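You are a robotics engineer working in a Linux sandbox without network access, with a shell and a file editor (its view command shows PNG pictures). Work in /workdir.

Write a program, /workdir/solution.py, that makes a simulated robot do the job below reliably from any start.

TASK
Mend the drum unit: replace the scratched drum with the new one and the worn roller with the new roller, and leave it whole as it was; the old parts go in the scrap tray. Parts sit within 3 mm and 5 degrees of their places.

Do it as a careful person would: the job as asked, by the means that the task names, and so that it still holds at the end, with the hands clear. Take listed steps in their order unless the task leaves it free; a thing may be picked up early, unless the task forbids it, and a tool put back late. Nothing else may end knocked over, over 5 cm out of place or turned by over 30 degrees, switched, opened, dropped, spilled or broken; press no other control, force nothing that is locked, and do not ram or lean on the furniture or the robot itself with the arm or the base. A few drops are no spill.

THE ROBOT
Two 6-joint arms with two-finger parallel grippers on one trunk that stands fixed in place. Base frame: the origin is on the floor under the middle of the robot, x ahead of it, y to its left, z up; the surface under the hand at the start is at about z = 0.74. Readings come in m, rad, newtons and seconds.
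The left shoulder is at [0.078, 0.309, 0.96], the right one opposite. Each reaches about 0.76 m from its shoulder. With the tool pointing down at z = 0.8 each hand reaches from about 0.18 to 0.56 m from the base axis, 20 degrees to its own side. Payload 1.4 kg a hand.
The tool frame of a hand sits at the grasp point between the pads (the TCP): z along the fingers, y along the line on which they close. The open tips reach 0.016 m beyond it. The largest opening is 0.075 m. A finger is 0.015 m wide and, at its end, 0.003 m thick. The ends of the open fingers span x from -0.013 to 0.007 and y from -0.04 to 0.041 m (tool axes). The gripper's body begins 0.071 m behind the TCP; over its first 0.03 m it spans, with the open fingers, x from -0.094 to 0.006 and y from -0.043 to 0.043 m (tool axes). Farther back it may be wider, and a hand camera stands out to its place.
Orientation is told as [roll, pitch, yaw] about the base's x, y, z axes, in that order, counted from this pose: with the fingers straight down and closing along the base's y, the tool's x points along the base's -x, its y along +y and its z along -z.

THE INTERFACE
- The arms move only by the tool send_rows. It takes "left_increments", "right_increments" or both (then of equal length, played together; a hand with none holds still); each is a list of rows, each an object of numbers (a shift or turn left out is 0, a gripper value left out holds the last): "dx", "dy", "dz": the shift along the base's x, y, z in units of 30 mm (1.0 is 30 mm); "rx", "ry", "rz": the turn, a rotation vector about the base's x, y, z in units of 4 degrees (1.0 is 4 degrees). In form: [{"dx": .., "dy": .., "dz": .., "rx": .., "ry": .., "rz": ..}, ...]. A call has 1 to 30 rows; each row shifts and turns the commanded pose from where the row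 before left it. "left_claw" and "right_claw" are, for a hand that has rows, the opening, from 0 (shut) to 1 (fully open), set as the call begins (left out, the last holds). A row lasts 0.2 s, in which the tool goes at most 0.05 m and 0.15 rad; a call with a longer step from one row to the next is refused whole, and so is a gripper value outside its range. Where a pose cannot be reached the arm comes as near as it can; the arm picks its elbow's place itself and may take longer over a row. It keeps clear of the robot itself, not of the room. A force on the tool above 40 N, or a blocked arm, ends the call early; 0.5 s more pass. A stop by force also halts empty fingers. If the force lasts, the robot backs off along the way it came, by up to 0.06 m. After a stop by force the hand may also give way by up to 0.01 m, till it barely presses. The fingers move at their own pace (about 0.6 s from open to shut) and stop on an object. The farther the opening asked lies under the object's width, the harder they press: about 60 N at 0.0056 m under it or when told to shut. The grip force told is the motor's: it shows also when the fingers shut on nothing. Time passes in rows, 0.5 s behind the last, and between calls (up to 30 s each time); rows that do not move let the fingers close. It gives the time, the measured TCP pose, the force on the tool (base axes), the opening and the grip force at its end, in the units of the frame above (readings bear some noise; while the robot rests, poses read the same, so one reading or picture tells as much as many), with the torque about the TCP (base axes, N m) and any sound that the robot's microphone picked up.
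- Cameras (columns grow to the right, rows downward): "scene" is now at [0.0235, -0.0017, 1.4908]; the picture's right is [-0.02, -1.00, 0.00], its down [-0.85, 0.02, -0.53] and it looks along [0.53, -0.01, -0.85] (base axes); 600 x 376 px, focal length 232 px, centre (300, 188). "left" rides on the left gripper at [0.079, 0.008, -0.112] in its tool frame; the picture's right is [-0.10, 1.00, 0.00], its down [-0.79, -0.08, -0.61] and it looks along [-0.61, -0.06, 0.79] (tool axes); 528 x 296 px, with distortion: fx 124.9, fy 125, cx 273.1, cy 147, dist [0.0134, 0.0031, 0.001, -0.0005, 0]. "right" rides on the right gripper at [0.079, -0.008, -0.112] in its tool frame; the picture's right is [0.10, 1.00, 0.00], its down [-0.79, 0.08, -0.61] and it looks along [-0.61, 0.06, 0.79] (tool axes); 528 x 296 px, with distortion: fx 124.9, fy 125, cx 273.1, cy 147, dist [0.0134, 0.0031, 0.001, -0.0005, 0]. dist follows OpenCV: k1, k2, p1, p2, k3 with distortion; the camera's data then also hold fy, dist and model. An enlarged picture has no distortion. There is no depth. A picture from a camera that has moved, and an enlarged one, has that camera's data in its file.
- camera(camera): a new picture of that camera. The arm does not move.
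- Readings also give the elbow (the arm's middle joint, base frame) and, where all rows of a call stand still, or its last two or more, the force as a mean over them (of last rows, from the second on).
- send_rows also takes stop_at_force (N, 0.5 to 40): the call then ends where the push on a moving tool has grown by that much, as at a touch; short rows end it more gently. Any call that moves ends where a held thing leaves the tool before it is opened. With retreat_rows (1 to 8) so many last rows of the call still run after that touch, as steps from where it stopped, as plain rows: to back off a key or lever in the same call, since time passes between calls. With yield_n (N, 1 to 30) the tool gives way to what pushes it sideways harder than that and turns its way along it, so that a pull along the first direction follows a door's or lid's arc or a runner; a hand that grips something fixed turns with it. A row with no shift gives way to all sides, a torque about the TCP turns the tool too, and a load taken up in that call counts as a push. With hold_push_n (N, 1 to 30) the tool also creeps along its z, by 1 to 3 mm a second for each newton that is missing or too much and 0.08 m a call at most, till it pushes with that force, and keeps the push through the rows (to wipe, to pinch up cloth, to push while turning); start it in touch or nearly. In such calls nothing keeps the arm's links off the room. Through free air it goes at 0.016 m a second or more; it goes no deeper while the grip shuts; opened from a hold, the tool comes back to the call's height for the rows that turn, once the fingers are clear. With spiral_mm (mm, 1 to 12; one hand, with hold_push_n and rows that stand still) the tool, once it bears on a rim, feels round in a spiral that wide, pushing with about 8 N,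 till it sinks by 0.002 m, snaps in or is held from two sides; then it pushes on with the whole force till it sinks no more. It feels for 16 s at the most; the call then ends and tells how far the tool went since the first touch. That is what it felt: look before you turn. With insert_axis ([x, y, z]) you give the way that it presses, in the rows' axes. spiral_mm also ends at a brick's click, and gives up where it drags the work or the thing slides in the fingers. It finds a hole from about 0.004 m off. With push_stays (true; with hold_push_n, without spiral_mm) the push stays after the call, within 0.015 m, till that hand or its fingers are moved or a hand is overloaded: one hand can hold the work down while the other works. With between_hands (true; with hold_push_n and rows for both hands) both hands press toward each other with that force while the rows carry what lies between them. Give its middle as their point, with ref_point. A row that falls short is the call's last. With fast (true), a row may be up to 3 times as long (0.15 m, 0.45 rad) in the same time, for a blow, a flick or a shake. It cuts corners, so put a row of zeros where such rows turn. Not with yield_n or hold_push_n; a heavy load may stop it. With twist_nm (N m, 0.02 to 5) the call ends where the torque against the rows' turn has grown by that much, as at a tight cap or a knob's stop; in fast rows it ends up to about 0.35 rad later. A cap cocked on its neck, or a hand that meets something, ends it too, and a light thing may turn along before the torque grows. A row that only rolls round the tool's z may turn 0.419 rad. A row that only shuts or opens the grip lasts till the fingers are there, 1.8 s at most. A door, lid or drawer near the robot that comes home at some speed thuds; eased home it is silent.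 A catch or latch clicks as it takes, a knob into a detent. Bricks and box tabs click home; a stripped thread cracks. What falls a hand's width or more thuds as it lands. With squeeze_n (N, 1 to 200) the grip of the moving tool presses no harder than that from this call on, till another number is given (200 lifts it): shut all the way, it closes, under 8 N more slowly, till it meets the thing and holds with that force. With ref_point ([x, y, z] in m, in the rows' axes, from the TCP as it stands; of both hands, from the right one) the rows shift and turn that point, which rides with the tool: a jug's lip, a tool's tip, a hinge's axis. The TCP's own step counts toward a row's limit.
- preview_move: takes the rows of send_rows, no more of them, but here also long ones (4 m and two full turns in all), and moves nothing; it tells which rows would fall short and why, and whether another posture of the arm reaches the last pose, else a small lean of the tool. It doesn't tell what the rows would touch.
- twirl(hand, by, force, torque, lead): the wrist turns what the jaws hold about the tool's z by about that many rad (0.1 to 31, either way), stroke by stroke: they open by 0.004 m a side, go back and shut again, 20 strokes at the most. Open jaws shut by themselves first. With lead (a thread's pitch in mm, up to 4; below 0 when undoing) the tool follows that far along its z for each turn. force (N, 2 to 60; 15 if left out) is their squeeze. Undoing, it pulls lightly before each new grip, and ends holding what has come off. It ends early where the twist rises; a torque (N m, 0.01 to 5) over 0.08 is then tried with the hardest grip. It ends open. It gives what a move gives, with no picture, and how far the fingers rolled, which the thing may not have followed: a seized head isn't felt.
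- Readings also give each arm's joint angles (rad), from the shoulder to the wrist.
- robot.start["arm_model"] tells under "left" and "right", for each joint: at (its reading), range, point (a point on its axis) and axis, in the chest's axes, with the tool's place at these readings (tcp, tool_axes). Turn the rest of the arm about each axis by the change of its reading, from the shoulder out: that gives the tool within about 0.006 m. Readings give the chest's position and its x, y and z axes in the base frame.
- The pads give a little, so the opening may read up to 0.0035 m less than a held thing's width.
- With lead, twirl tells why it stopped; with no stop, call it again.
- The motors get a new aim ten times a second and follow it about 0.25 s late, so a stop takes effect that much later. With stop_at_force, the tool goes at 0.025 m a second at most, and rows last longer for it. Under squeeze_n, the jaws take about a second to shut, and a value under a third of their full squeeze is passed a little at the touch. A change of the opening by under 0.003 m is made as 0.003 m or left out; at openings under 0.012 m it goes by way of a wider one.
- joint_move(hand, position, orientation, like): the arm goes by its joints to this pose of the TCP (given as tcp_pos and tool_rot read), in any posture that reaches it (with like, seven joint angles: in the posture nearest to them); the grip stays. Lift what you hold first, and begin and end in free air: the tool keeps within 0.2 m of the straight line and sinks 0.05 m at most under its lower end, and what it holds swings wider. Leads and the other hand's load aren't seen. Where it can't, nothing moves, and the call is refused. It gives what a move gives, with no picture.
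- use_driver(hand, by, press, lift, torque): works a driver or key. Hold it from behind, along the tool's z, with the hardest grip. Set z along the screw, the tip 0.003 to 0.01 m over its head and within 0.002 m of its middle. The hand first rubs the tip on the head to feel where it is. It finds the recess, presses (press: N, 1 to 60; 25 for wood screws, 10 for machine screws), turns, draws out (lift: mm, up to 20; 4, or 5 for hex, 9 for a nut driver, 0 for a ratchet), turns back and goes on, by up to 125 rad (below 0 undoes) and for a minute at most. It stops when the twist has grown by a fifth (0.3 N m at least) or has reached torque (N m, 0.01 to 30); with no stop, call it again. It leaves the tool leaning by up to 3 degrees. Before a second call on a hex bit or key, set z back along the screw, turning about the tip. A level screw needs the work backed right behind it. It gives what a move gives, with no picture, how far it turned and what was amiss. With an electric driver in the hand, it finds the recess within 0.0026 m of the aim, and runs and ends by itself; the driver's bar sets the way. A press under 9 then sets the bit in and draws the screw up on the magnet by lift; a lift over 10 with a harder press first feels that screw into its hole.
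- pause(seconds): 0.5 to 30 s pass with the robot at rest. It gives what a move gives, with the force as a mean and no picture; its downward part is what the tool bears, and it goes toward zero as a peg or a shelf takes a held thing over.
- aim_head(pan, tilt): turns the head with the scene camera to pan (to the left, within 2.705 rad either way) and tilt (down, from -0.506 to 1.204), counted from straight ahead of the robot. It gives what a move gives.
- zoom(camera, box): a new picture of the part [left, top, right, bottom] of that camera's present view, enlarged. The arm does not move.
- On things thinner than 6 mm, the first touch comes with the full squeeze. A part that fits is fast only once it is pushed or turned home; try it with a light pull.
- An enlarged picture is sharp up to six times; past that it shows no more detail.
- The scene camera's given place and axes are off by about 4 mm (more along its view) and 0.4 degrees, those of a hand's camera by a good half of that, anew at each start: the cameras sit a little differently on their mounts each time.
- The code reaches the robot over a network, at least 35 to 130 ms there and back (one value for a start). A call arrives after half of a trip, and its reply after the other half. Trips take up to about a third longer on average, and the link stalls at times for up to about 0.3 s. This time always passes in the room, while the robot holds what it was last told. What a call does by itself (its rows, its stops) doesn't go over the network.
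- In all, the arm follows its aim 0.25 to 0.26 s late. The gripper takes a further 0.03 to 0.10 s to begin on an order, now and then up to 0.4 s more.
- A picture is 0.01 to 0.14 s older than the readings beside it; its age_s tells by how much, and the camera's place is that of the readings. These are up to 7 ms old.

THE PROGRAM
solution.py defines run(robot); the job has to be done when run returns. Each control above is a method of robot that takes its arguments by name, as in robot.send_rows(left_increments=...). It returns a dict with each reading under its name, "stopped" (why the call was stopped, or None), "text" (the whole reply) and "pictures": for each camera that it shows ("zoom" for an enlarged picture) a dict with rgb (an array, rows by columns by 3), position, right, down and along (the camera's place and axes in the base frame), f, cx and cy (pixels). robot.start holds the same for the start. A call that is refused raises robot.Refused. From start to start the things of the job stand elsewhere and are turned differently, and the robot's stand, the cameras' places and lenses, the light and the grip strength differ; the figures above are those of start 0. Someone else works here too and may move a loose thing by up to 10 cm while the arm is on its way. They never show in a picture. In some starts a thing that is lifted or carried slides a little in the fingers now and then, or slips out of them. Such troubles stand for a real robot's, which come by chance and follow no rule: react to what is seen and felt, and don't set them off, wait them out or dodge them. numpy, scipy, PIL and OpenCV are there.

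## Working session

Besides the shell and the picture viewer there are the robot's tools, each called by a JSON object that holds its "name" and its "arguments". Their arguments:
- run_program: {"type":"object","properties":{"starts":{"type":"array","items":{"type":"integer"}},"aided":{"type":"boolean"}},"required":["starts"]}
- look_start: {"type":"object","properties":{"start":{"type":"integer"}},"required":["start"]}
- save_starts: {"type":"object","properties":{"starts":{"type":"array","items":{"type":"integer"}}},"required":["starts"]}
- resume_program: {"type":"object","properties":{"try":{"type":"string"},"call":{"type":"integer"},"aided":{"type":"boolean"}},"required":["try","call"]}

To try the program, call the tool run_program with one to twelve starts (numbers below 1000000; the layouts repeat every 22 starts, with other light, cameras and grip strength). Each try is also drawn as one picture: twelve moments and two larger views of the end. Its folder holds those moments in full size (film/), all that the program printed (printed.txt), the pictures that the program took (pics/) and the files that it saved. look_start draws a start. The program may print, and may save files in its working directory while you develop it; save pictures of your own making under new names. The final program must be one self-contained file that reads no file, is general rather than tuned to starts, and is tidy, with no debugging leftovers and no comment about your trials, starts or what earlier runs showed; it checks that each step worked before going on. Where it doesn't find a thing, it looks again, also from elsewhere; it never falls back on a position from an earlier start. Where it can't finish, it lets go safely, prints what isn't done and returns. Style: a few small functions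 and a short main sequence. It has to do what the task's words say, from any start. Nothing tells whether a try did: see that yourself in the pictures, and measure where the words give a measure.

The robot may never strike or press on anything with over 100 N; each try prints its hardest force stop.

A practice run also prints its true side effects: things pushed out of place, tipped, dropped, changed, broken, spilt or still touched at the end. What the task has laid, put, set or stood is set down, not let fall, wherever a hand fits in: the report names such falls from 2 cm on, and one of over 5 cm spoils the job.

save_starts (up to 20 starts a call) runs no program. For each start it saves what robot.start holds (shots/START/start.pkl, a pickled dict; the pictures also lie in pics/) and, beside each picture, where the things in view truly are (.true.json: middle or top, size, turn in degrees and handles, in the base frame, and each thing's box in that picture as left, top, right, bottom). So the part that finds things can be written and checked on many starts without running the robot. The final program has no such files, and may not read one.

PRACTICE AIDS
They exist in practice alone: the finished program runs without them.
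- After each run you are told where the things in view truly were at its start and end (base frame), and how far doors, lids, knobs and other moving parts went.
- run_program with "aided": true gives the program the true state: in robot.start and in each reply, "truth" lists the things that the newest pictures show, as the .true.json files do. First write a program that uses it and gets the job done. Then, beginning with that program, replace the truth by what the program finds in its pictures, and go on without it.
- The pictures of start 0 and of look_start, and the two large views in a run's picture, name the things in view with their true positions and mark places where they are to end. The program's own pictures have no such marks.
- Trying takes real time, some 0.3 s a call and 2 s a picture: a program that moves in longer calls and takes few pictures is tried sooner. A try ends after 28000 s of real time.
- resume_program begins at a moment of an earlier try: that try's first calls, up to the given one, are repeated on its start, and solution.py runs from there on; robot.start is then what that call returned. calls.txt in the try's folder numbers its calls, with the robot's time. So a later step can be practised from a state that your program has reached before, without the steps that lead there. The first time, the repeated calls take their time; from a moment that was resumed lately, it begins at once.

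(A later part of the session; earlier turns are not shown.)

View /workdir/v/a.png

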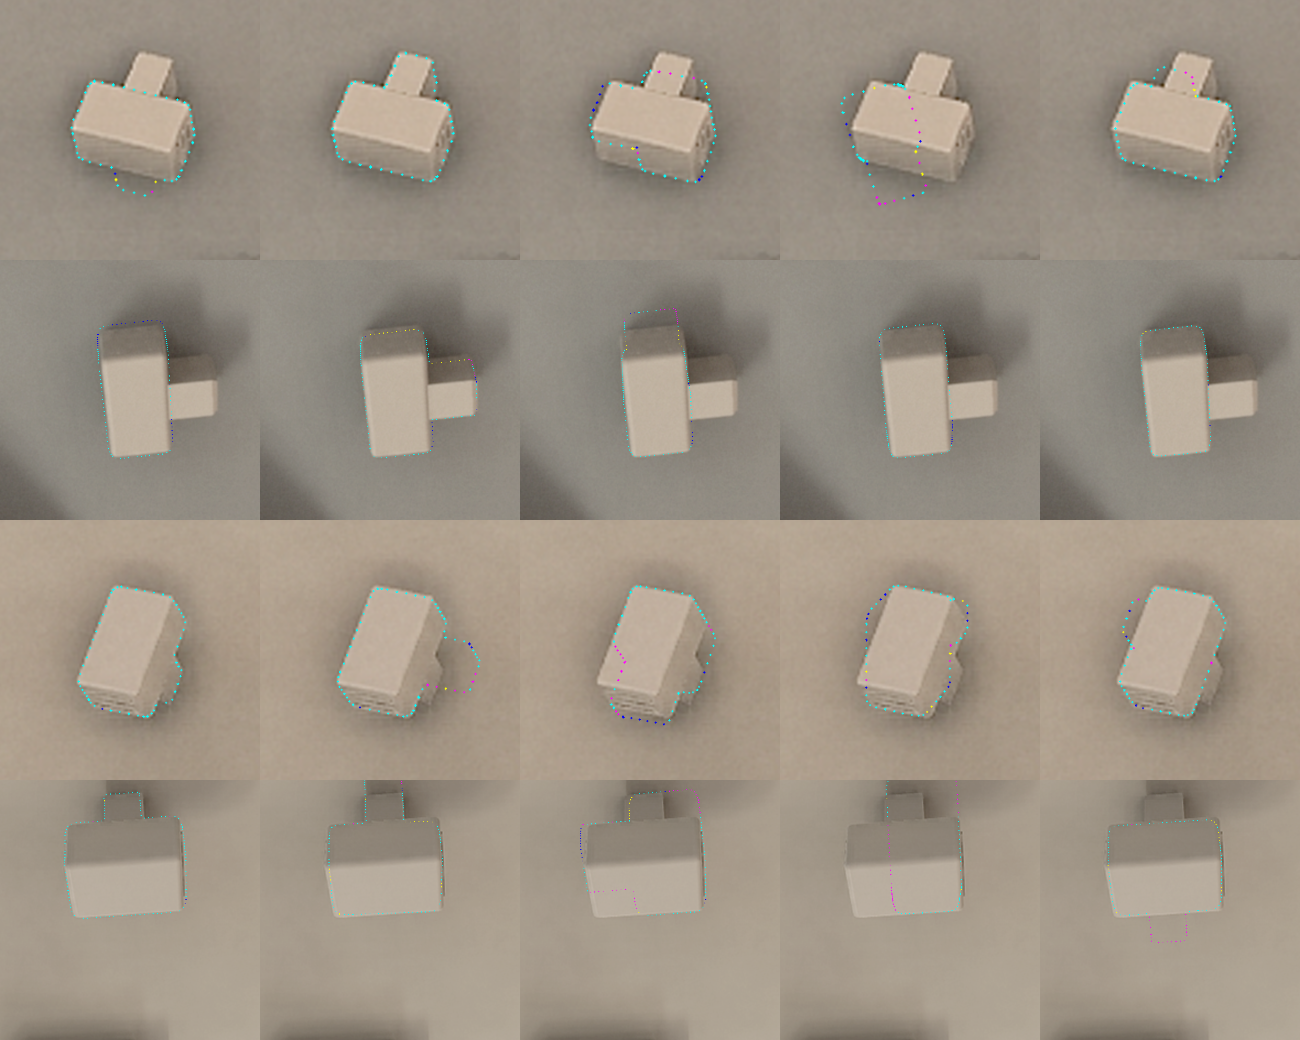

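```bash
cd /workdir && wc -l src/*.py && cat src/a_geom.py src/b_parts.py
```

```text
  120 src/a_geom.py
   74 src/b_parts.py
  243 src/c_vision.py
  196 src/d_arm.py
  190 src/e_bench.py
  132 src/f_plan.py
  279 src/g_job.py
   13 src/z_main.py
 1247 total
"""Mend the drum unit: the new roller and drum go in, the old ones into the scrap tray.

Lengths are in mm and poses are 4 x 4 matrices. In the frame of the housing x runs along
the rods, y towards the hopper and z up.
"""
import itertools
import re

import cv2
import numpy as np
from numpy.linalg import inv, norm
from scipy.spatial import ConvexHull
from scipy.spatial.transform import Rotation

TABLE = 740.0
DOWN = np.diag([-1.0, 1.0, -1.0, 1.0])


# ---------------------------------------------------------------- poses and shapes

def pose(position=(0, 0, 0), axes=np.eye(3)):
    matrix = np.eye(4)
    matrix[:3, :3], matrix[:3, 3] = axes, position
    return matrix


def shift(x=0, y=0, z=0):
    return pose((x, y, z))


def twist(step):
    """The pose of a shift and a rotation vector."""
    return pose(step[:3], cv2.Rodrigues(np.array(step[3:], float))[0])


def turn(axis, degrees):
    return twist(np.eye(6)[3 + 'xyz'.index(axis)] * np.radians(degrees))


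def between(start, end):
    """The shift and rotation vector, in base axes, that lead from one pose to another."""
    spin = Rotation.from_matrix(end[:3, :3] @ start[:3, :3].T).as_rotvec()
    return np.r_[end[:3, 3] - start[:3, 3], spin]


def moved(start, step):
    return pose(start[:3, 3] + step[:3], twist(step)[:3, :3] @ start[:3, :3])


def carry(frame, points):
    return np.asarray(points) @ frame[:3, :3].T + frame[:3, 3]


def heading(frame):
    return np.degrees(np.arctan2(frame[1, 0], frame[0, 0]))


def level(frame, height):
    """The same place and heading, lying flat at the given height."""
    return shift(*frame[:2, 3], height) @ turn('z', heading(frame))


class Solid:
    """A convex piece of one colour."""

    def __init__(self, corners, colour):
        self.corners, self.colour = np.array(corners, float), colour
        hull = ConvexHull(self.corners)
        self.planes = np.unique(hull.equations.round(6), axis=0)
        edges = np.array([(face[k - 1], face[k - 2], i, j)
                          for i, face in enumerate(hull.simplices)
                          for k, j in enumerate(hull.neighbors[i])
                          if j > i and hull.equations[i, :3] @ hull.equations[j, :3] < 0.99999])
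        self.ends, self.sides = self.corners[edges[:, :2]], hull.equations[edges[:, 2:]]
        self.low, self.high = self.corners.min(0), self.corners.max(0)


def block(xs, ys, zs, colour, rounding=0):
    corners = np.array(list(itertools.product(xs, ys, zs)), float)
    ways = np.array(list(itertools.product((0, 1), repeat=3))[1:])
    insets = rounding * (ways / norm(ways, axis=1)[:, None] - 1)
    corners = corners[:, None] + np.sign(corners - corners.mean(0))[:, None] * insets
    return Solid(np.unique(corners.reshape(-1, 3), axis=0), colour)


def rod(xs, radius, colour):
    angles = np.linspace(0, 2 * np.pi, 32 if radius > 5 else 16, endpoint=False)
    return Solid([(x, radius * np.cos(a), radius * np.sin(a)) for x in xs for a in angles], colour)


def both_ends(near, far):
    return (-far, -near), (near, far)


class Body:
    """Solids at a pose, which is given relative to the body that they ride on, if any."""

    def __init__(self, solids, local, parent=None):
        self.solids, self.local, self.parent = solids, local, parent

    @property
    def pose(self):
        return self.local if self.parent is None else self.parent.pose @ self.local

    @property
    def corners(self):
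        return carry(self.pose, np.vstack([solid.corners for solid in self.solids]))

    def rides(self, other):
        return self is other or (self.parent is not None and self.parent.rides(other))

    def attach(self, parent):
        self.local, self.parent = self.pose if parent is None else inv(parent.pose) @ self.pose, parent

    def distance(self, points):
        """How near any of the points comes to the boxes round the solids."""
        points = carry(inv(self.pose), points)
        return min(norm(np.maximum(np.maximum(solid.low - points, points - solid.high), 0), axis=1).min()
                   for solid in self.solids)


# ---------------------------------------------------------------- the things

HOUSING = [
    block((-139, 139), (-38.5, 39), (0, 8.2), 'black', 1.5),
    block((-125, 125), (9.2, 39), (5, 34.5), 'black', 3),
    block((-30, 30), (18.2, 34.3), (34.4, 34.6), 'white'),
    block((-105, 105), (7.7, 10.2), (27.7, 30.8), 'amber'),
    *[block(xs, (-33, -5), (7, 60), 'black') for xs in both_ends(135, 139)],
    *[block(xs, ys, (7, 60), 'black') for xs in both_ends(119.5, 135) for ys in ((-33, -23.5), (-14.5, -5))],
    *[block(xs, (16.3, 29.5), (34, 45), 'black') for xs in both_ends(66.5, 93.5)]]
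GUARD = [
    block((-108, 108), (-47.3, 15.4), (-9, -6.7), 'orange'),
    block((-108, 108), (-47.3, -45), (-33.7, -8), 'orange'),
    block((-108, 108), (7.8, 15.4), (-23.4, -8), 'orange'),
    block((-29, 29), (-7, 7), (-9, 7), 'orange', 2),
    block((-45, 45), (-40.3, -20.2), (-6.8, -6.6), 'white'),
    *[block(xs, (9, 14), (-33.7, -23), 'orange') for xs in both_ends(70.5, 89.5)]]
CLIP = [
    block((-7.1, 7.1), (-12.1, 12.1), (-7.4, 7.4), 'ivory', 2),
    block((-5.5, 5.5), (-3.8, 3.8), (-17.6, -7), 'ivory')]
DRUM = [
    rod((-110, 110), 12, 'teal'),
    *[rod(xs, 11.9, 'ivory') for xs in both_ends(110, 118)],
    *[rod(xs, 3.4, 'steel') for xs in both_ends(118, 133.5)]]
PINS = [rod(xs, 2, 'steel') for xs in both_ends(112, 133.5)]
NEW_ROLLER = [rod((-112, 112), 6, 'rubber'), *PINS]
WORN_ROLLER = [rod((-112, 112), 6, 'grey'), *PINS]
TRAY = [
    block((-147, 147), (-52, 52), (0, 4), 'red'),
    *[block(xs, (-50, 50), (2, 32), 'red') for xs in both_ends(147, 149.5)],
    *[block((-145, 145), ys, (4, 32), 'red') for ys in both_ends(52, 55)],
    *[block(xs, (-36, 36), (5, 26), 'white') for xs in both_ends(149.5, 149.7)]]
STAND = [block((-300, 170), (-450, 450), (0, 865), 'robot')]


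class Thing(Body):
    """A thing of the job; foot is how high its origin stands over the table."""

    def __init__(self, name, solids):
        super().__init__(solids, np.eye(4))
        self.name, self.round, self.foot = name, False, -min(solid.low[2] for solid in solids)


class Part(Thing):
    """A part of the unit.

    seat is its place in the housing, entry how far it travels into that place, and snaps
    whether it is held there by a push fit. It is gripped across widths (along its y, and its x if
    there are two) with the fingertips depth below its origin.
    """

    def __init__(self, name, solids, seat, entry, widths, depth, snaps=False):
        super().__init__(name, solids)
        self.local, self.seat, self.entry = seat, seat, entry
        self.widths, self.depth, self.snaps = widths, depth, snaps
        self.round, self.fast = len(widths) == 1, False


def guard_part():
    return Part('guard', GUARD, shift(0, 11.5, 69), 10, (14.2, 60), 4.5, snaps=True)


def clip_part(end):
    return Part('clip', CLIP, shift(128 * end, -19, 67.1), 10.5, (24.2, 14.2), 3.5, snaps=True)


def drum_part(name):
    return Part(name, DRUM, shift(0, -19, 44), 28, (24,), 9)


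def roller_part(name, solids):
    return Part(name, solids, shift(0, -19, 26), 36.5, (12,), 5)
```

```bash
cd /workdir && cat src/c_vision.py src/d_arm.py
```

```text
# ---------------------------------------------------------------- fitting shapes to pictures

COLOURS = {'ground': (112, 114, 104), 'black': (38, 36, 38), 'rubber': (25, 24, 25), 'grey': (115, 112, 100),
           'white': (205, 198, 182), 'ivory': (190, 182, 165), 'steel': (140, 128, 120), 'amber': (110, 85, 35),
           'orange': (205, 105, 35), 'teal': (25, 125, 100), 'red': (115, 35, 32)}
HUES = {'orange': (1, -0.3, -0.7), 'red': (1, -0.6, -0.6), 'teal': (-1, 0.65, 0.35)}
PALE = {'ground', 'grey', 'ivory', 'steel'}
EDGE_BIAS, EDGE_STEP, REACHES, VOTE_REACH = 2.0, 2.5, (8, 6, 4, 3, 2, 1.5, 1), 28


class View:
    """An undistorted picture and the body of the camera that took it."""

    def __init__(self, picture, camera):
        self.rgb, self.focal, self.camera = picture['rgb'], picture['f'], camera
        self.centre = np.array([picture['cx'], picture['cy']]) - 0.5
        self.size = np.array(self.rgb.shape[1::-1])
        self.image = cv2.GaussianBlur(self.rgb.astype(np.float32), (0, 0), 0.8)

    def pixels(self, points):
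        """Where points, given in the camera's frame, show."""
        return points[..., :2] / np.maximum(points[..., 2:], 0.1) * self.focal + self.centre

    def rays(self, pixels):
        return np.c_[(pixels - self.centre) / self.focal, np.ones(len(pixels))]

    def sample(self, pixels, image=None):
        pixels = pixels.astype(np.float32)
        return cv2.remap(self.image if image is None else image, pixels[..., 0], pixels[..., 1], cv2.INTER_LINEAR,
                         borderMode=cv2.BORDER_REPLICATE)

    def edges(self, way, colour, either, reach):
        """A map, at half size, of whether there is an edge within reach that faces a way and falls off along a colour."""
        shade = cv2.pyrDown(self.image @ np.float32(colour))
        right, down = cv2.Sobel(shade, -1, 1, 0) / 8, cv2.Sobel(shade, -1, 0, 1) / 8
        slope, across = -np.cos(way) * right - np.sin(way) * down, np.sin(way) * right - np.cos(way) * down
        step = max(EDGE_STEP, 6 * np.median(abs(slope)))
        strength = np.tanh((((abs(slope) if either else slope) - 1.5 * abs(across)).clip(0) / step) ** 3)
        return cv2.GaussianBlur(cv2.dilate(strength, np.ones((int(reach) | 1,) * 2)), (0, 0), reach / 3)

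    def cover(self, bodies):
        """A mask of the pixels on or next to the bodies."""
        mask = np.zeros(self.size[::-1], np.uint8)
        for solid, frame in self.pieces(bodies):
            corners = np.clip(self.pixels(carry(frame, solid.corners)), -5000, 5000)
            cv2.fillConvexPoly(mask, cv2.convexHull(corners.round().astype(np.int32)), 1)
        return cv2.dilate(mask, np.ones((7, 7))) > 0

    def pieces(self, bodies):
        """The solids of the bodies, each with its pose in the camera's frame."""
        frames = [inv(self.camera.pose) @ body.pose for body in bodies]
        return [(solid, frame) for body, frame in zip(bodies, frames) for solid in body.solids]


def first_met(pieces, rays):
    """For each ray of a camera, the number of the nearest piece on it, or -1. The robot counts a little larger."""
    nearest, which = np.full(len(rays), np.inf), np.full(len(rays), -1)
    for number, (solid, frame) in enumerate(pieces):
        normals = solid.planes[:, :3] @ frame[:3, :3].T
        slopes = rays @ normals.T + 1e-12
        depths = (normals @ frame[:3, 3] - solid.planes[:, 3] + 2 * (solid.colour == 'robot')) / slopes
        entry = np.where(slopes < 0, depths, 0).max(1)
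        met = (entry > 0) & (entry < np.where(slopes > 0, depths, np.inf).min(1)) & (entry < nearest)
        nearest[met], which[met] = entry[met], number
    return which


def silhouette(view, solid, frame):
    """Points along a solid's outline in the camera's frame, and their outward normals in the picture."""
    facing = solid.sides @ inv(frame)[:, 3]
    starts, ends = carry(frame, solid.ends[facing[:, 0] * facing[:, 1] < 0]).transpose(1, 0, 2)
    lengths = norm(ends - starts, axis=1) * view.focal / np.maximum(np.minimum(starts, ends)[:, 2], 50)
    counts = np.clip(lengths / 4 + 0.5, 1, 120).astype(int)
    edge = np.repeat(np.arange(len(counts)), counts)
    along = (np.arange(len(edge)) - (np.cumsum(counts) - counts)[edge] + 0.5) / counts[edge]
    points = starts[edge] + (ends - starts)[edge] * along[:, None]
    normals = np.cross(starts, ends)[edge]
    normals = -np.sign(normals @ carry(frame, solid.corners.mean(0)))[:, None] * normals[:, :2]
    pixels = view.pixels(points)
    inside = (points[:, 2] > 20) & (pixels > 4).all(1) & (pixels < view.size - 5).all(1)
    return points[inside], (normals / norm(normals, axis=1)[:, None])[inside]


def contrast(inner, outer):
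    """The direction in colour along which one side of an edge stands out, and whether it may also go the other way."""
    step = np.subtract(COLOURS[inner], COLOURS[outer])
    for name, hue in HUES.items():
        if name in (inner, outer) and {inner, outer} != {'teal', 'black'}:
            step = np.multiply(hue, 1 if name == inner else -1)
            break
    either = {inner, outer} <= PALE or {inner, outer} == {'black', 'rubber'}
    return np.r_[np.ones(3) / 3 ** 0.5 if either else step / norm(step), either]


def outline(view, subjects, others):
    """The edges of the subjects that a view should show: their points, normals, contrasts and owners."""
    found = [silhouette(view, *piece) for piece in view.pieces(subjects)]
    piece = np.repeat(np.arange(len(found)), [len(points) for points, _ in found])
    points, normals = (np.vstack(part) for part in zip(*found))
    pieces = view.pieces([*subjects, *others])
    colours = np.array([solid.colour for solid, _ in pieces] + ['ground'])
    owners = np.array([number for number, body in enumerate(subjects) for _ in body.solids])
    pixels = np.vstack([view.pixels(points) + side * normals for side in (-2, 2)])
    inner, outer = first_met(pieces, view.rays(pixels)).reshape(2, -1)
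    shown = (inner == piece) & (colours[outer] != 'robot') & (colours[outer] != colours[piece])
    pairs = list(zip(colours[piece[shown]], colours[outer[shown]]))
    table = {pair: contrast(*pair) for pair in set(pairs)}
    return points[shown], normals[shown], np.array([table[pair] for pair in pairs]), owners[piece[shown]]


def find_edges(view, pixels, normals, contrasts, reach):
    """How far along each normal the picture's edge lies, and how strong it is."""
    offsets = np.arange(-reach - 1, reach + 1.01, 0.5)
    line = pixels[:, None] + offsets[None, :, None] * normals[:, None]
    across = (normals[:, ::-1] * [1, -1])[:, None]
    profile = sum(view.sample(line + side * across) for side in (-1.5, 0, 1.5)) / 3
    slope = np.einsum('nsc,nc->ns', profile[:, :-2] - profile[:, 2:], contrasts[:, :3])
    slope = np.where(contrasts[:, 3:], abs(slope), slope)
    peaks = (slope[:, 1:-1] >= slope[:, :-2]) & (slope[:, 1:-1] > slope[:, 2:])
    scores = peaks * slope[:, 1:-1] * np.exp(-0.5 * (offsets[2:-2] / (0.8 * reach)) ** 2)
    best = scores.argmax(1)
    before, peak, after = (slope[np.arange(len(best)), best + k] for k in range(3))
    offset = offsets[best + 2] + 0.25 * (before - after) / np.minimum(before - 2 * peak + after, -1e-6)
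    seen = scores.max(1) > 0
    return offset * seen, peak * seen


def pixel_slopes(view, points, normals, body):
    """How far edge points move along their normals as they follow a body's shifts and turns."""
    frame = inv(view.camera.pose) @ body.pose
    gradient = np.c_[normals, -(normals * points[:, :2]).sum(1) / points[:, 2]] * view.focal / points[:, 2:]
    gradient = gradient @ frame[:3, :3]
    return np.c_[gradient, np.cross(carry(inv(frame), points), gradient)]


def vote(view, subjects, others):
    """The level motion of the subjects that lays their outlines on the most edges; ends count as much as sides."""
    points, normals, contrasts, _ = outline(view, subjects, others)
    if len(points) < 8:
        return np.eye(4)
    frame = level(subjects[0].pose, TABLE)
    slopes = pixel_slopes(view, points, normals, Body([], frame))[:, :2] ** 2
    weights = (slopes / (1 + slopes.sum(0))).sum(1)
    ways = np.round(np.arctan2(normals[:, 1], normals[:, 0]) / np.pi * 8) % 16 * np.pi / 8
    kinds, kind = np.unique(np.c_[ways, contrasts], axis=0, return_inverse=True)
    reach = 1.4 * view.focal / np.median(points[:, 2])
    maps = np.array([view.edges(way, colour, either, reach) for way, *colour, either in kinds])
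    shifts = np.array(list(itertools.product(*[np.linspace(-VOTE_REACH, VOTE_REACH, 21)] * 2, [0])))
    seen, results = inv(view.camera.pose) @ frame, []
    for angle in np.linspace(-12, 12, 13):
        turned = carry(seen @ turn('z', angle) @ inv(seen), points)
        pixels = np.clip(view.pixels(turned + (shifts @ seen[:3, :3].T)[:, None]) / 2, 0, view.size / 2 - 1).astype(int)
        scores = maps[kind, pixels[..., 1], pixels[..., 0]] @ weights
        scores *= 1 - 0.03 * ((shifts / VOTE_REACH) ** 2).sum(1) - 0.03 * (angle / 12) ** 2
        results.append((scores.max(), pose(shifts[scores.argmax()]) @ turn('z', angle)))
    return frame @ max(results, key=lambda result: result[0])[1] @ inv(frame)


def fit(views, subjects, others, doubts, reaches=REACHES):
    """Move the bodies in doubt till the subjects' outlines lie on the edges in the views.

    doubts gives for each such body how far it may be off along (mm) and about (degrees) its own axes.
    Each round looks for edges within the next of the reaches (mm), and allows for blur making a subject
    look thicker or thinner. The other bodies only hide things. Gives each subject's match: the share of
    its outline that was found at its ends or along its sides, whichever is less.
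    """
    spread = (np.array(list(doubts.values())) * np.r_[1, 1, 1, np.radians([1, 1, 1])]).ravel() + 1e-6
    change = np.zeros(len(spread))
    for reach in reaches:
        matrix, vector, tally = np.diag(spread ** -2), -change / spread ** 2, np.zeros((len(subjects), 2, 2))
        for view in views:
            points, normals, contrasts, owners = outline(view, subjects, others)
            scale = view.focal / np.median(points[:, 2]) if len(points) else np.inf
            if reach * scale > 45:
                continue
            window = max(round(reach * scale), 3)
            offset, strength = find_edges(view, view.pixels(points), normals, contrasts, window)
            weight = (strength > 3) / (1 + (offset / (0.3 * window)) ** 2) ** 2 / (0.5 * window) ** 2
            slopes = np.hstack([pixel_slopes(view, points, normals, body) * np.array(
                [subject.rides(body) - view.camera.rides(body) for subject in subjects])[owners, None]
                for body in doubts])
            matrix += slopes.T @ (slopes * weight[:, None])
            vector += slopes.T @ (offset * weight)
            found = (strength > 3) & (abs(offset) < max(1.5, 0.7 * scale))
            for number, subject in enumerate(subjects):
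                own = owners == number
                pull, total = slopes.T @ (own * weight), own @ weight + EDGE_BIAS ** -2
                matrix -= np.outer(pull, pull) / total
                vector -= pull * (offset @ (own * weight)) / total
                ways = pixel_slopes(view, points, normals, subject)[:, :2] ** 2
                tally[number] += np.array([found & own, own]) @ (ways / ways.sum(1)[:, None])
        step = np.linalg.solve(matrix, vector)
        change += step
        for body, part in zip(doubts, step.reshape(-1, 6)):
            body.local = body.local @ twist(part)
    return dict(zip(subjects, (tally[:, 0] / (tally[:, 1] + 3)).min(1)))


# ---------------------------------------------------------------- searching pictures

AREA_MIDDLE, AREA_EXTENT = (460, 50), (300, 500)


def top_view(view, image, height):
    """An image in a view's pixels laid flat on a level plane over the work area, and the (x, y) of each cell."""
    xs, ys = (np.arange(-size, size, 2.0) + middle for middle, size in zip(AREA_MIDDLE, AREA_EXTENT))
    grid = np.stack(np.meshgrid(xs, ys, [height], indexing='ij'), -1)[:, :, 0]
    return view.sample(view.pixels(carry(inv(view.camera.pose), grid)), image), grid[..., :2]


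def likeness(image, colour):
    """How strongly each pixel leans towards a colour."""
    total = image.sum(-1) + 30
    if colour in HUES:
        return (image @ np.array(HUES[colour], np.float32)) / total
    return -np.log(total)


def bars(scores, grid, length, width, count):
    """The best places (x, y, heading) for a bar that stands out from its surroundings in a map of scores."""
    cell, side = grid[1, 0, 0] - grid[0, 0, 0], int(np.hypot(*scores.shape))
    long, wide, found = round(length / cell), round(width / cell), []
    band = max(3, wide // 2)
    for angle in np.arange(0, 180, max(3, 400 / length)):
        warp = cv2.getRotationMatrix2D((scores.shape[1] / 2, scores.shape[0] / 2), -angle, 1)
        warp[:, 2] += (side - np.array(scores.shape[::-1])) / 2
        turned = cv2.warpAffine(scores, warp, (side, side), borderMode=cv2.BORDER_REPLICATE)
        along, across = cv2.blur(turned, (band, long)), cv2.blur(turned, (wide, band))
        flanks = np.maximum(*(np.roll(along, way * ((wide + band) // 2 + 2), 1) for way in (-1, 1)))
        ends = np.maximum(*(np.roll(across, way * ((long + band) // 2 + 2), 0) for way in (-1, 1)))
        response = cv2.blur(turned, (wide, long)) - 0.75 * flanks - 0.25 * ends
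        rows, columns = np.nonzero(response == cv2.dilate(response, np.ones((long | 1, 2 * wide + 1))))
        cells = np.c_[columns, rows, np.ones(len(rows))] @ cv2.invertAffineTransform(warp).T
        found += [(response[row, column], *(grid[0, 0] + spot[::-1] * cell), angle)
                  for row, column, spot in zip(rows, columns, cells)
                  if (spot > 0).all() and (spot < scores.shape[::-1]).all()]
    best = []
    for _, x, y, angle in sorted(found, reverse=True):
        if len(best) < count and all(np.hypot(x - other[0], y - other[1]) > max(width, length / 6) for other in best):
            best.append((x, y, angle))
    return best


# ---------------------------------------------------------------- the arms

def finger(side, sections, colour):
    """A finger from its cross-sections (z, back edge, thickness)."""
    return [Solid([(x, side * y, z) for z, back, thick in pair for x in (back, 7.3) for y in (0, thick)], colour)
            for pair in zip(sections, sections[1:])]


def skin(solids, spacing):
    """Points spread along the edges of solids."""
    return np.vstack([np.linspace(start, end, int(norm(end - start) / spacing) + 2)
                      for solid in solids for start, end in solid.ends])


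FINGER_SECTIONS = (16, -4, 2.8), (-6, -22, 6.9), (-45, -56, 22), (-71, -82, 28)
FINGERS = {side: finger(side, FINGER_SECTIONS, 'robot') for side in (-1, 1)}
PALM = [block((-94, 7), (-45, 45), (-101, -60), 'robot'), block((-80, -8), (-36, 36), (-205, -100), 'robot'),
        block((74, 104), (-22, 22), (-138, -108), 'robot'), block((-8, 75), (-12, 12), (-130, -116), 'robot')]
FINGER_SKIN, PALM_SKIN = skin(FINGERS[1], 5), skin(PALM, 12)
UPPER_ARM, FOREARM, WRIST = 264.0, 252.2, 74.0
LINKS = [block((-40, length + 40), (-40, 40), (-40, 40), 'robot') for length in (UPPER_ARM, FOREARM, WRIST)]
LINK_SKINS = [skin([link], 20) for link in LINKS]
TOOL = shift(44, 0, 166.3)
JOINT_LIMITS = np.array([(-2.5, 2.5), (-3.1, 0.48), (0.26, 2.8), (-1.29, 1.77), (-1.53, 1.53), (-2.05, 2.05)])
STIFFNESS = np.array([230, 280, 180, 12, 12, 13]) * 1000
STILL = np.zeros(6)


def camera_pose(picture):
    axes = Rotation.from_matrix(np.c_[picture['right'], picture['down'], picture['along']])
    return pose(np.array(picture['position']) * 1000, axes.as_matrix())


class Arm:
    """One arm. Its hand is where the motors say, corrected by what its camera has shown."""

    def __init__(self, robot, name, readings):
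        self.robot, self.name, self.readings = robot, name, readings
        self.side = 1 if name == 'left' else -1
        self.base = np.array(readings['chest position']) * 1000 + (60, 300 * self.side, 0)
        self.home = shift(250, 420 * self.side, 980) @ DOWN
        self.place_error, self.joint_error = np.zeros(3), np.zeros(6)
        self.aim, self.touch, self.snapped = self.told, None, False
        self.hand = Body(PALM, self.told)
        self.camera = Body([], inv(self.told) @ camera_pose(robot.start['pictures'][name]), self.hand)

    def read(self, what):
        return self.readings[f'{self.name}_{what}']

    @property
    def told(self):
        axes = Rotation.from_euler('xyz', self.read('tool_rot')).as_matrix()
        return pose(np.array(self.read('tcp_pos')) * 1000, axes) @ DOWN

    @property
    def pose(self):
        return pose(self.place_error) @ self.forward(self.joints(self.told) + self.joint_error)

    @property
    def gap(self):
        return self.read('finger_gap') * 1000

    def learn(self):
        """Correct the readings so that they give the hand's fitted pose."""
        for _ in range(3):
            joints = self.joints(self.told) + self.joint_error
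            turns = [between(self.forward(joints), self.forward(joints + 0.01 * row))[3:] for row in np.eye(6)[3:]]
            self.joint_error[3:] += 0.01 * np.linalg.solve(np.transpose(turns), between(self.pose, self.hand.pose)[3:])
            self.place_error += between(self.pose, self.hand.pose)[:3]

    def joints(self, target):
        """The six joint angles that reach a pose."""
        wrist = pose(-self.base) @ target @ inv(TOOL)
        swing = np.arctan2(wrist[1, 3], wrist[0, 3])
        wrist = shift(-20) @ turn('z', -np.degrees(swing)) @ wrist
        pitch = np.arctan2(-wrist[2, 2], wrist[0, 2])
        out, down = wrist[0, 3] - WRIST * np.cos(pitch), -wrist[2, 3] - WRIST * np.sin(pitch)
        stretch = (out ** 2 + down ** 2 - UPPER_ARM ** 2 - FOREARM ** 2) / (2 * UPPER_ARM * FOREARM)
        bend = np.arccos(np.clip(stretch, -1, 1))
        lift = np.arctan2(down, out) - np.arctan2(FOREARM * np.sin(bend), UPPER_ARM + FOREARM * np.cos(bend))
        return np.array([swing, lift, bend, pitch - lift - bend, np.arcsin(wrist[1, 2]),
                         np.arctan2(wrist[1, 0], wrist[1, 1])])

    def frames(self, joints):
        """The poses of the three links and of the tool."""
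        swing, lift, bend, pitch, side, roll = np.degrees(joints)
        upper = pose(self.base) @ turn('z', swing) @ shift(20) @ turn('y', lift)
        fore = upper @ shift(UPPER_ARM) @ turn('y', bend)
        wrist = fore @ shift(FOREARM) @ turn('y', pitch)
        return upper, fore, wrist, wrist @ shift(WRIST) @ turn('z', side) @ turn('y', 90) @ turn('z', roll) @ TOOL

    def forward(self, joints):
        return self.frames(joints)[-1]

    def motors(self, target):
        """What the motors read with the hand truly at a pose."""
        return self.joints(pose(-self.place_error) @ target) - self.joint_error

    def margin(self, target):
        """How far (rad) the joints stay from their limits at a pose."""
        joints = self.motors(target)
        stretch = 1.6 * (np.cos(JOINT_LIMITS[2, 0]) - np.cos(joints[2]))
        return min((joints - JOINT_LIMITS[:, 0]).min(), (JOINT_LIMITS[:, 1] - joints).min(), stretch)

    def bodies(self, frame=None):
        """The palm, fingers and links, as they are or with the hand at another pose."""
        hand = self.hand if frame is None else Body(PALM, frame)
        return [hand, *(Body(solids, shift(y=side * self.gap / 2), hand) for side, solids in FINGERS.items()),
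                *(Body([solid], link) for solid, link in zip(LINKS, self.frames(self.joints(hand.pose))))]

    def skin(self, frame):
        """Points on the palm and links with the hand at a pose."""
        links = zip(self.frames(self.joints(frame)), LINK_SKINS)
        return np.vstack([carry(frame, PALM_SKIN), *(carry(*link) for link in list(links)[1:])])

    def send(self, steps, gap=None, **options):
        """Play steps of the tool; gives the last reply."""
        rows = [dict(zip(('dx', 'dy', 'dz', 'rx', 'ry', 'rz'), [*step[:3] / 30, *np.degrees(step[3:]) / 4]))
                for step in steps]
        if gap is not None:
            options[self.name + '_claw'] = float(np.clip(gap / 75, 0, 1))
        for first in range(0, len(rows), 30):
            reply = self.robot.send_rows(**{self.name + '_increments': rows[first:first + 30]}, **options)
            self.readings.update(reply)
            sounds = re.findall(r'\b(snap|pop)\b', reply['text'])
            self.snapped = sounds[-1] == 'snap' if sounds else self.snapped
            if reply['stopped']:
                break
        self.hand.local = self.pose
        self.aim = self.told if reply['stopped'] else moved(self.aim, np.sum(steps, axis=0))
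        return reply

    def way(self, target):
        return between(self.told, self.forward(self.motors(target)))

    def step(self, change, pace=25, after=(), **options):
        """Move straight by a shift and turn, at most pace mm a row."""
        change = np.r_[change, STILL][:6]
        count = int(max(norm(change[:3]) / pace, norm(change[3:]) / 0.12)) + 1
        return self.send([change / count] * count + list(after), **options)

    def go(self, target, **options):
        return self.step(self.way(target), **options)

    def settle(self, target, tolerance=0.7, **options):
        """Move to a pose and nudge the arm, which friction holds back, till it is there."""
        self.go(target, **options)
        for _ in range(7):
            error = self.way(target)
            if norm(error * (1, 1, 0.5, 80, 80, 80)) < tolerance or self.force() > 8:
                break
            self.step(0.8 * error, after=[STILL])
        self.aim = self.told

    def travel(self, target, load=np.zeros((1, 3)), **options):
        """Move to a pose with all joints turning evenly, keeping the load's points (tool frame) from dipping."""
        start, end = self.joints(self.told), self.motors(target)
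        path = [self.forward(joints) for joints in np.linspace(start, end, int(abs(end - start).max() / 0.06) + 2)]
        lowest = np.array([carry(frame, load)[:, 2].min() for frame in path])
        path = [shift(z=dip) @ frame for dip, frame in zip(np.maximum(min(lowest[[0, -1]]) - lowest, 0), path)]
        path = [self.forward(np.clip(self.joints(frame), *JOINT_LIMITS.T)) for frame in path]
        return self.send([between(*pair) for pair in zip([self.told, *path[1:]], path[1:])], **options)

    def bear(self, force):
        """Aim the soft joints so that the fingertips, where they are, bear straight down with a force."""
        joints = self.joints(self.told)
        heights = np.array([carry(self.forward(joints + row), (0, 0, 14))[2] for row in np.eye(7, 6, -1) / 1000])
        target = self.forward(joints - force * 1000 * (heights[1:] - heights[0]) / STIFFNESS)
        return self.step(between(self.aim, target), pace=4, after=[STILL] * 2)

    def press(self, force):
        """Go down till something is met, and bear on it with a force or till it snaps home."""
        for _ in range(8):
            if self.force() > 4:
                break
            self.step([0, 0, -2], after=[STILL] * 2)
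        self.touch, load = shift(z=1.5) @ self.aim, self.force()
        while 4 < self.force() < force - 3 and load < 1.4 * force and not self.snapped:
            load += np.clip(0.6 * (force - self.force()), 3, 6)
            if self.bear(load)['stopped']:
                break

    def ease(self, share=1):
        """Take back a press, or a share of it."""
        if self.touch is not None:
            self.step(share * between(self.aim, self.touch), pace=6)
        self.touch = None

    def grip(self, gap, **options):
        return self.send([STILL], gap, **options)

    def force(self):
        """The upward force on the tool."""
        return self.read('wrist_force')[2]
```

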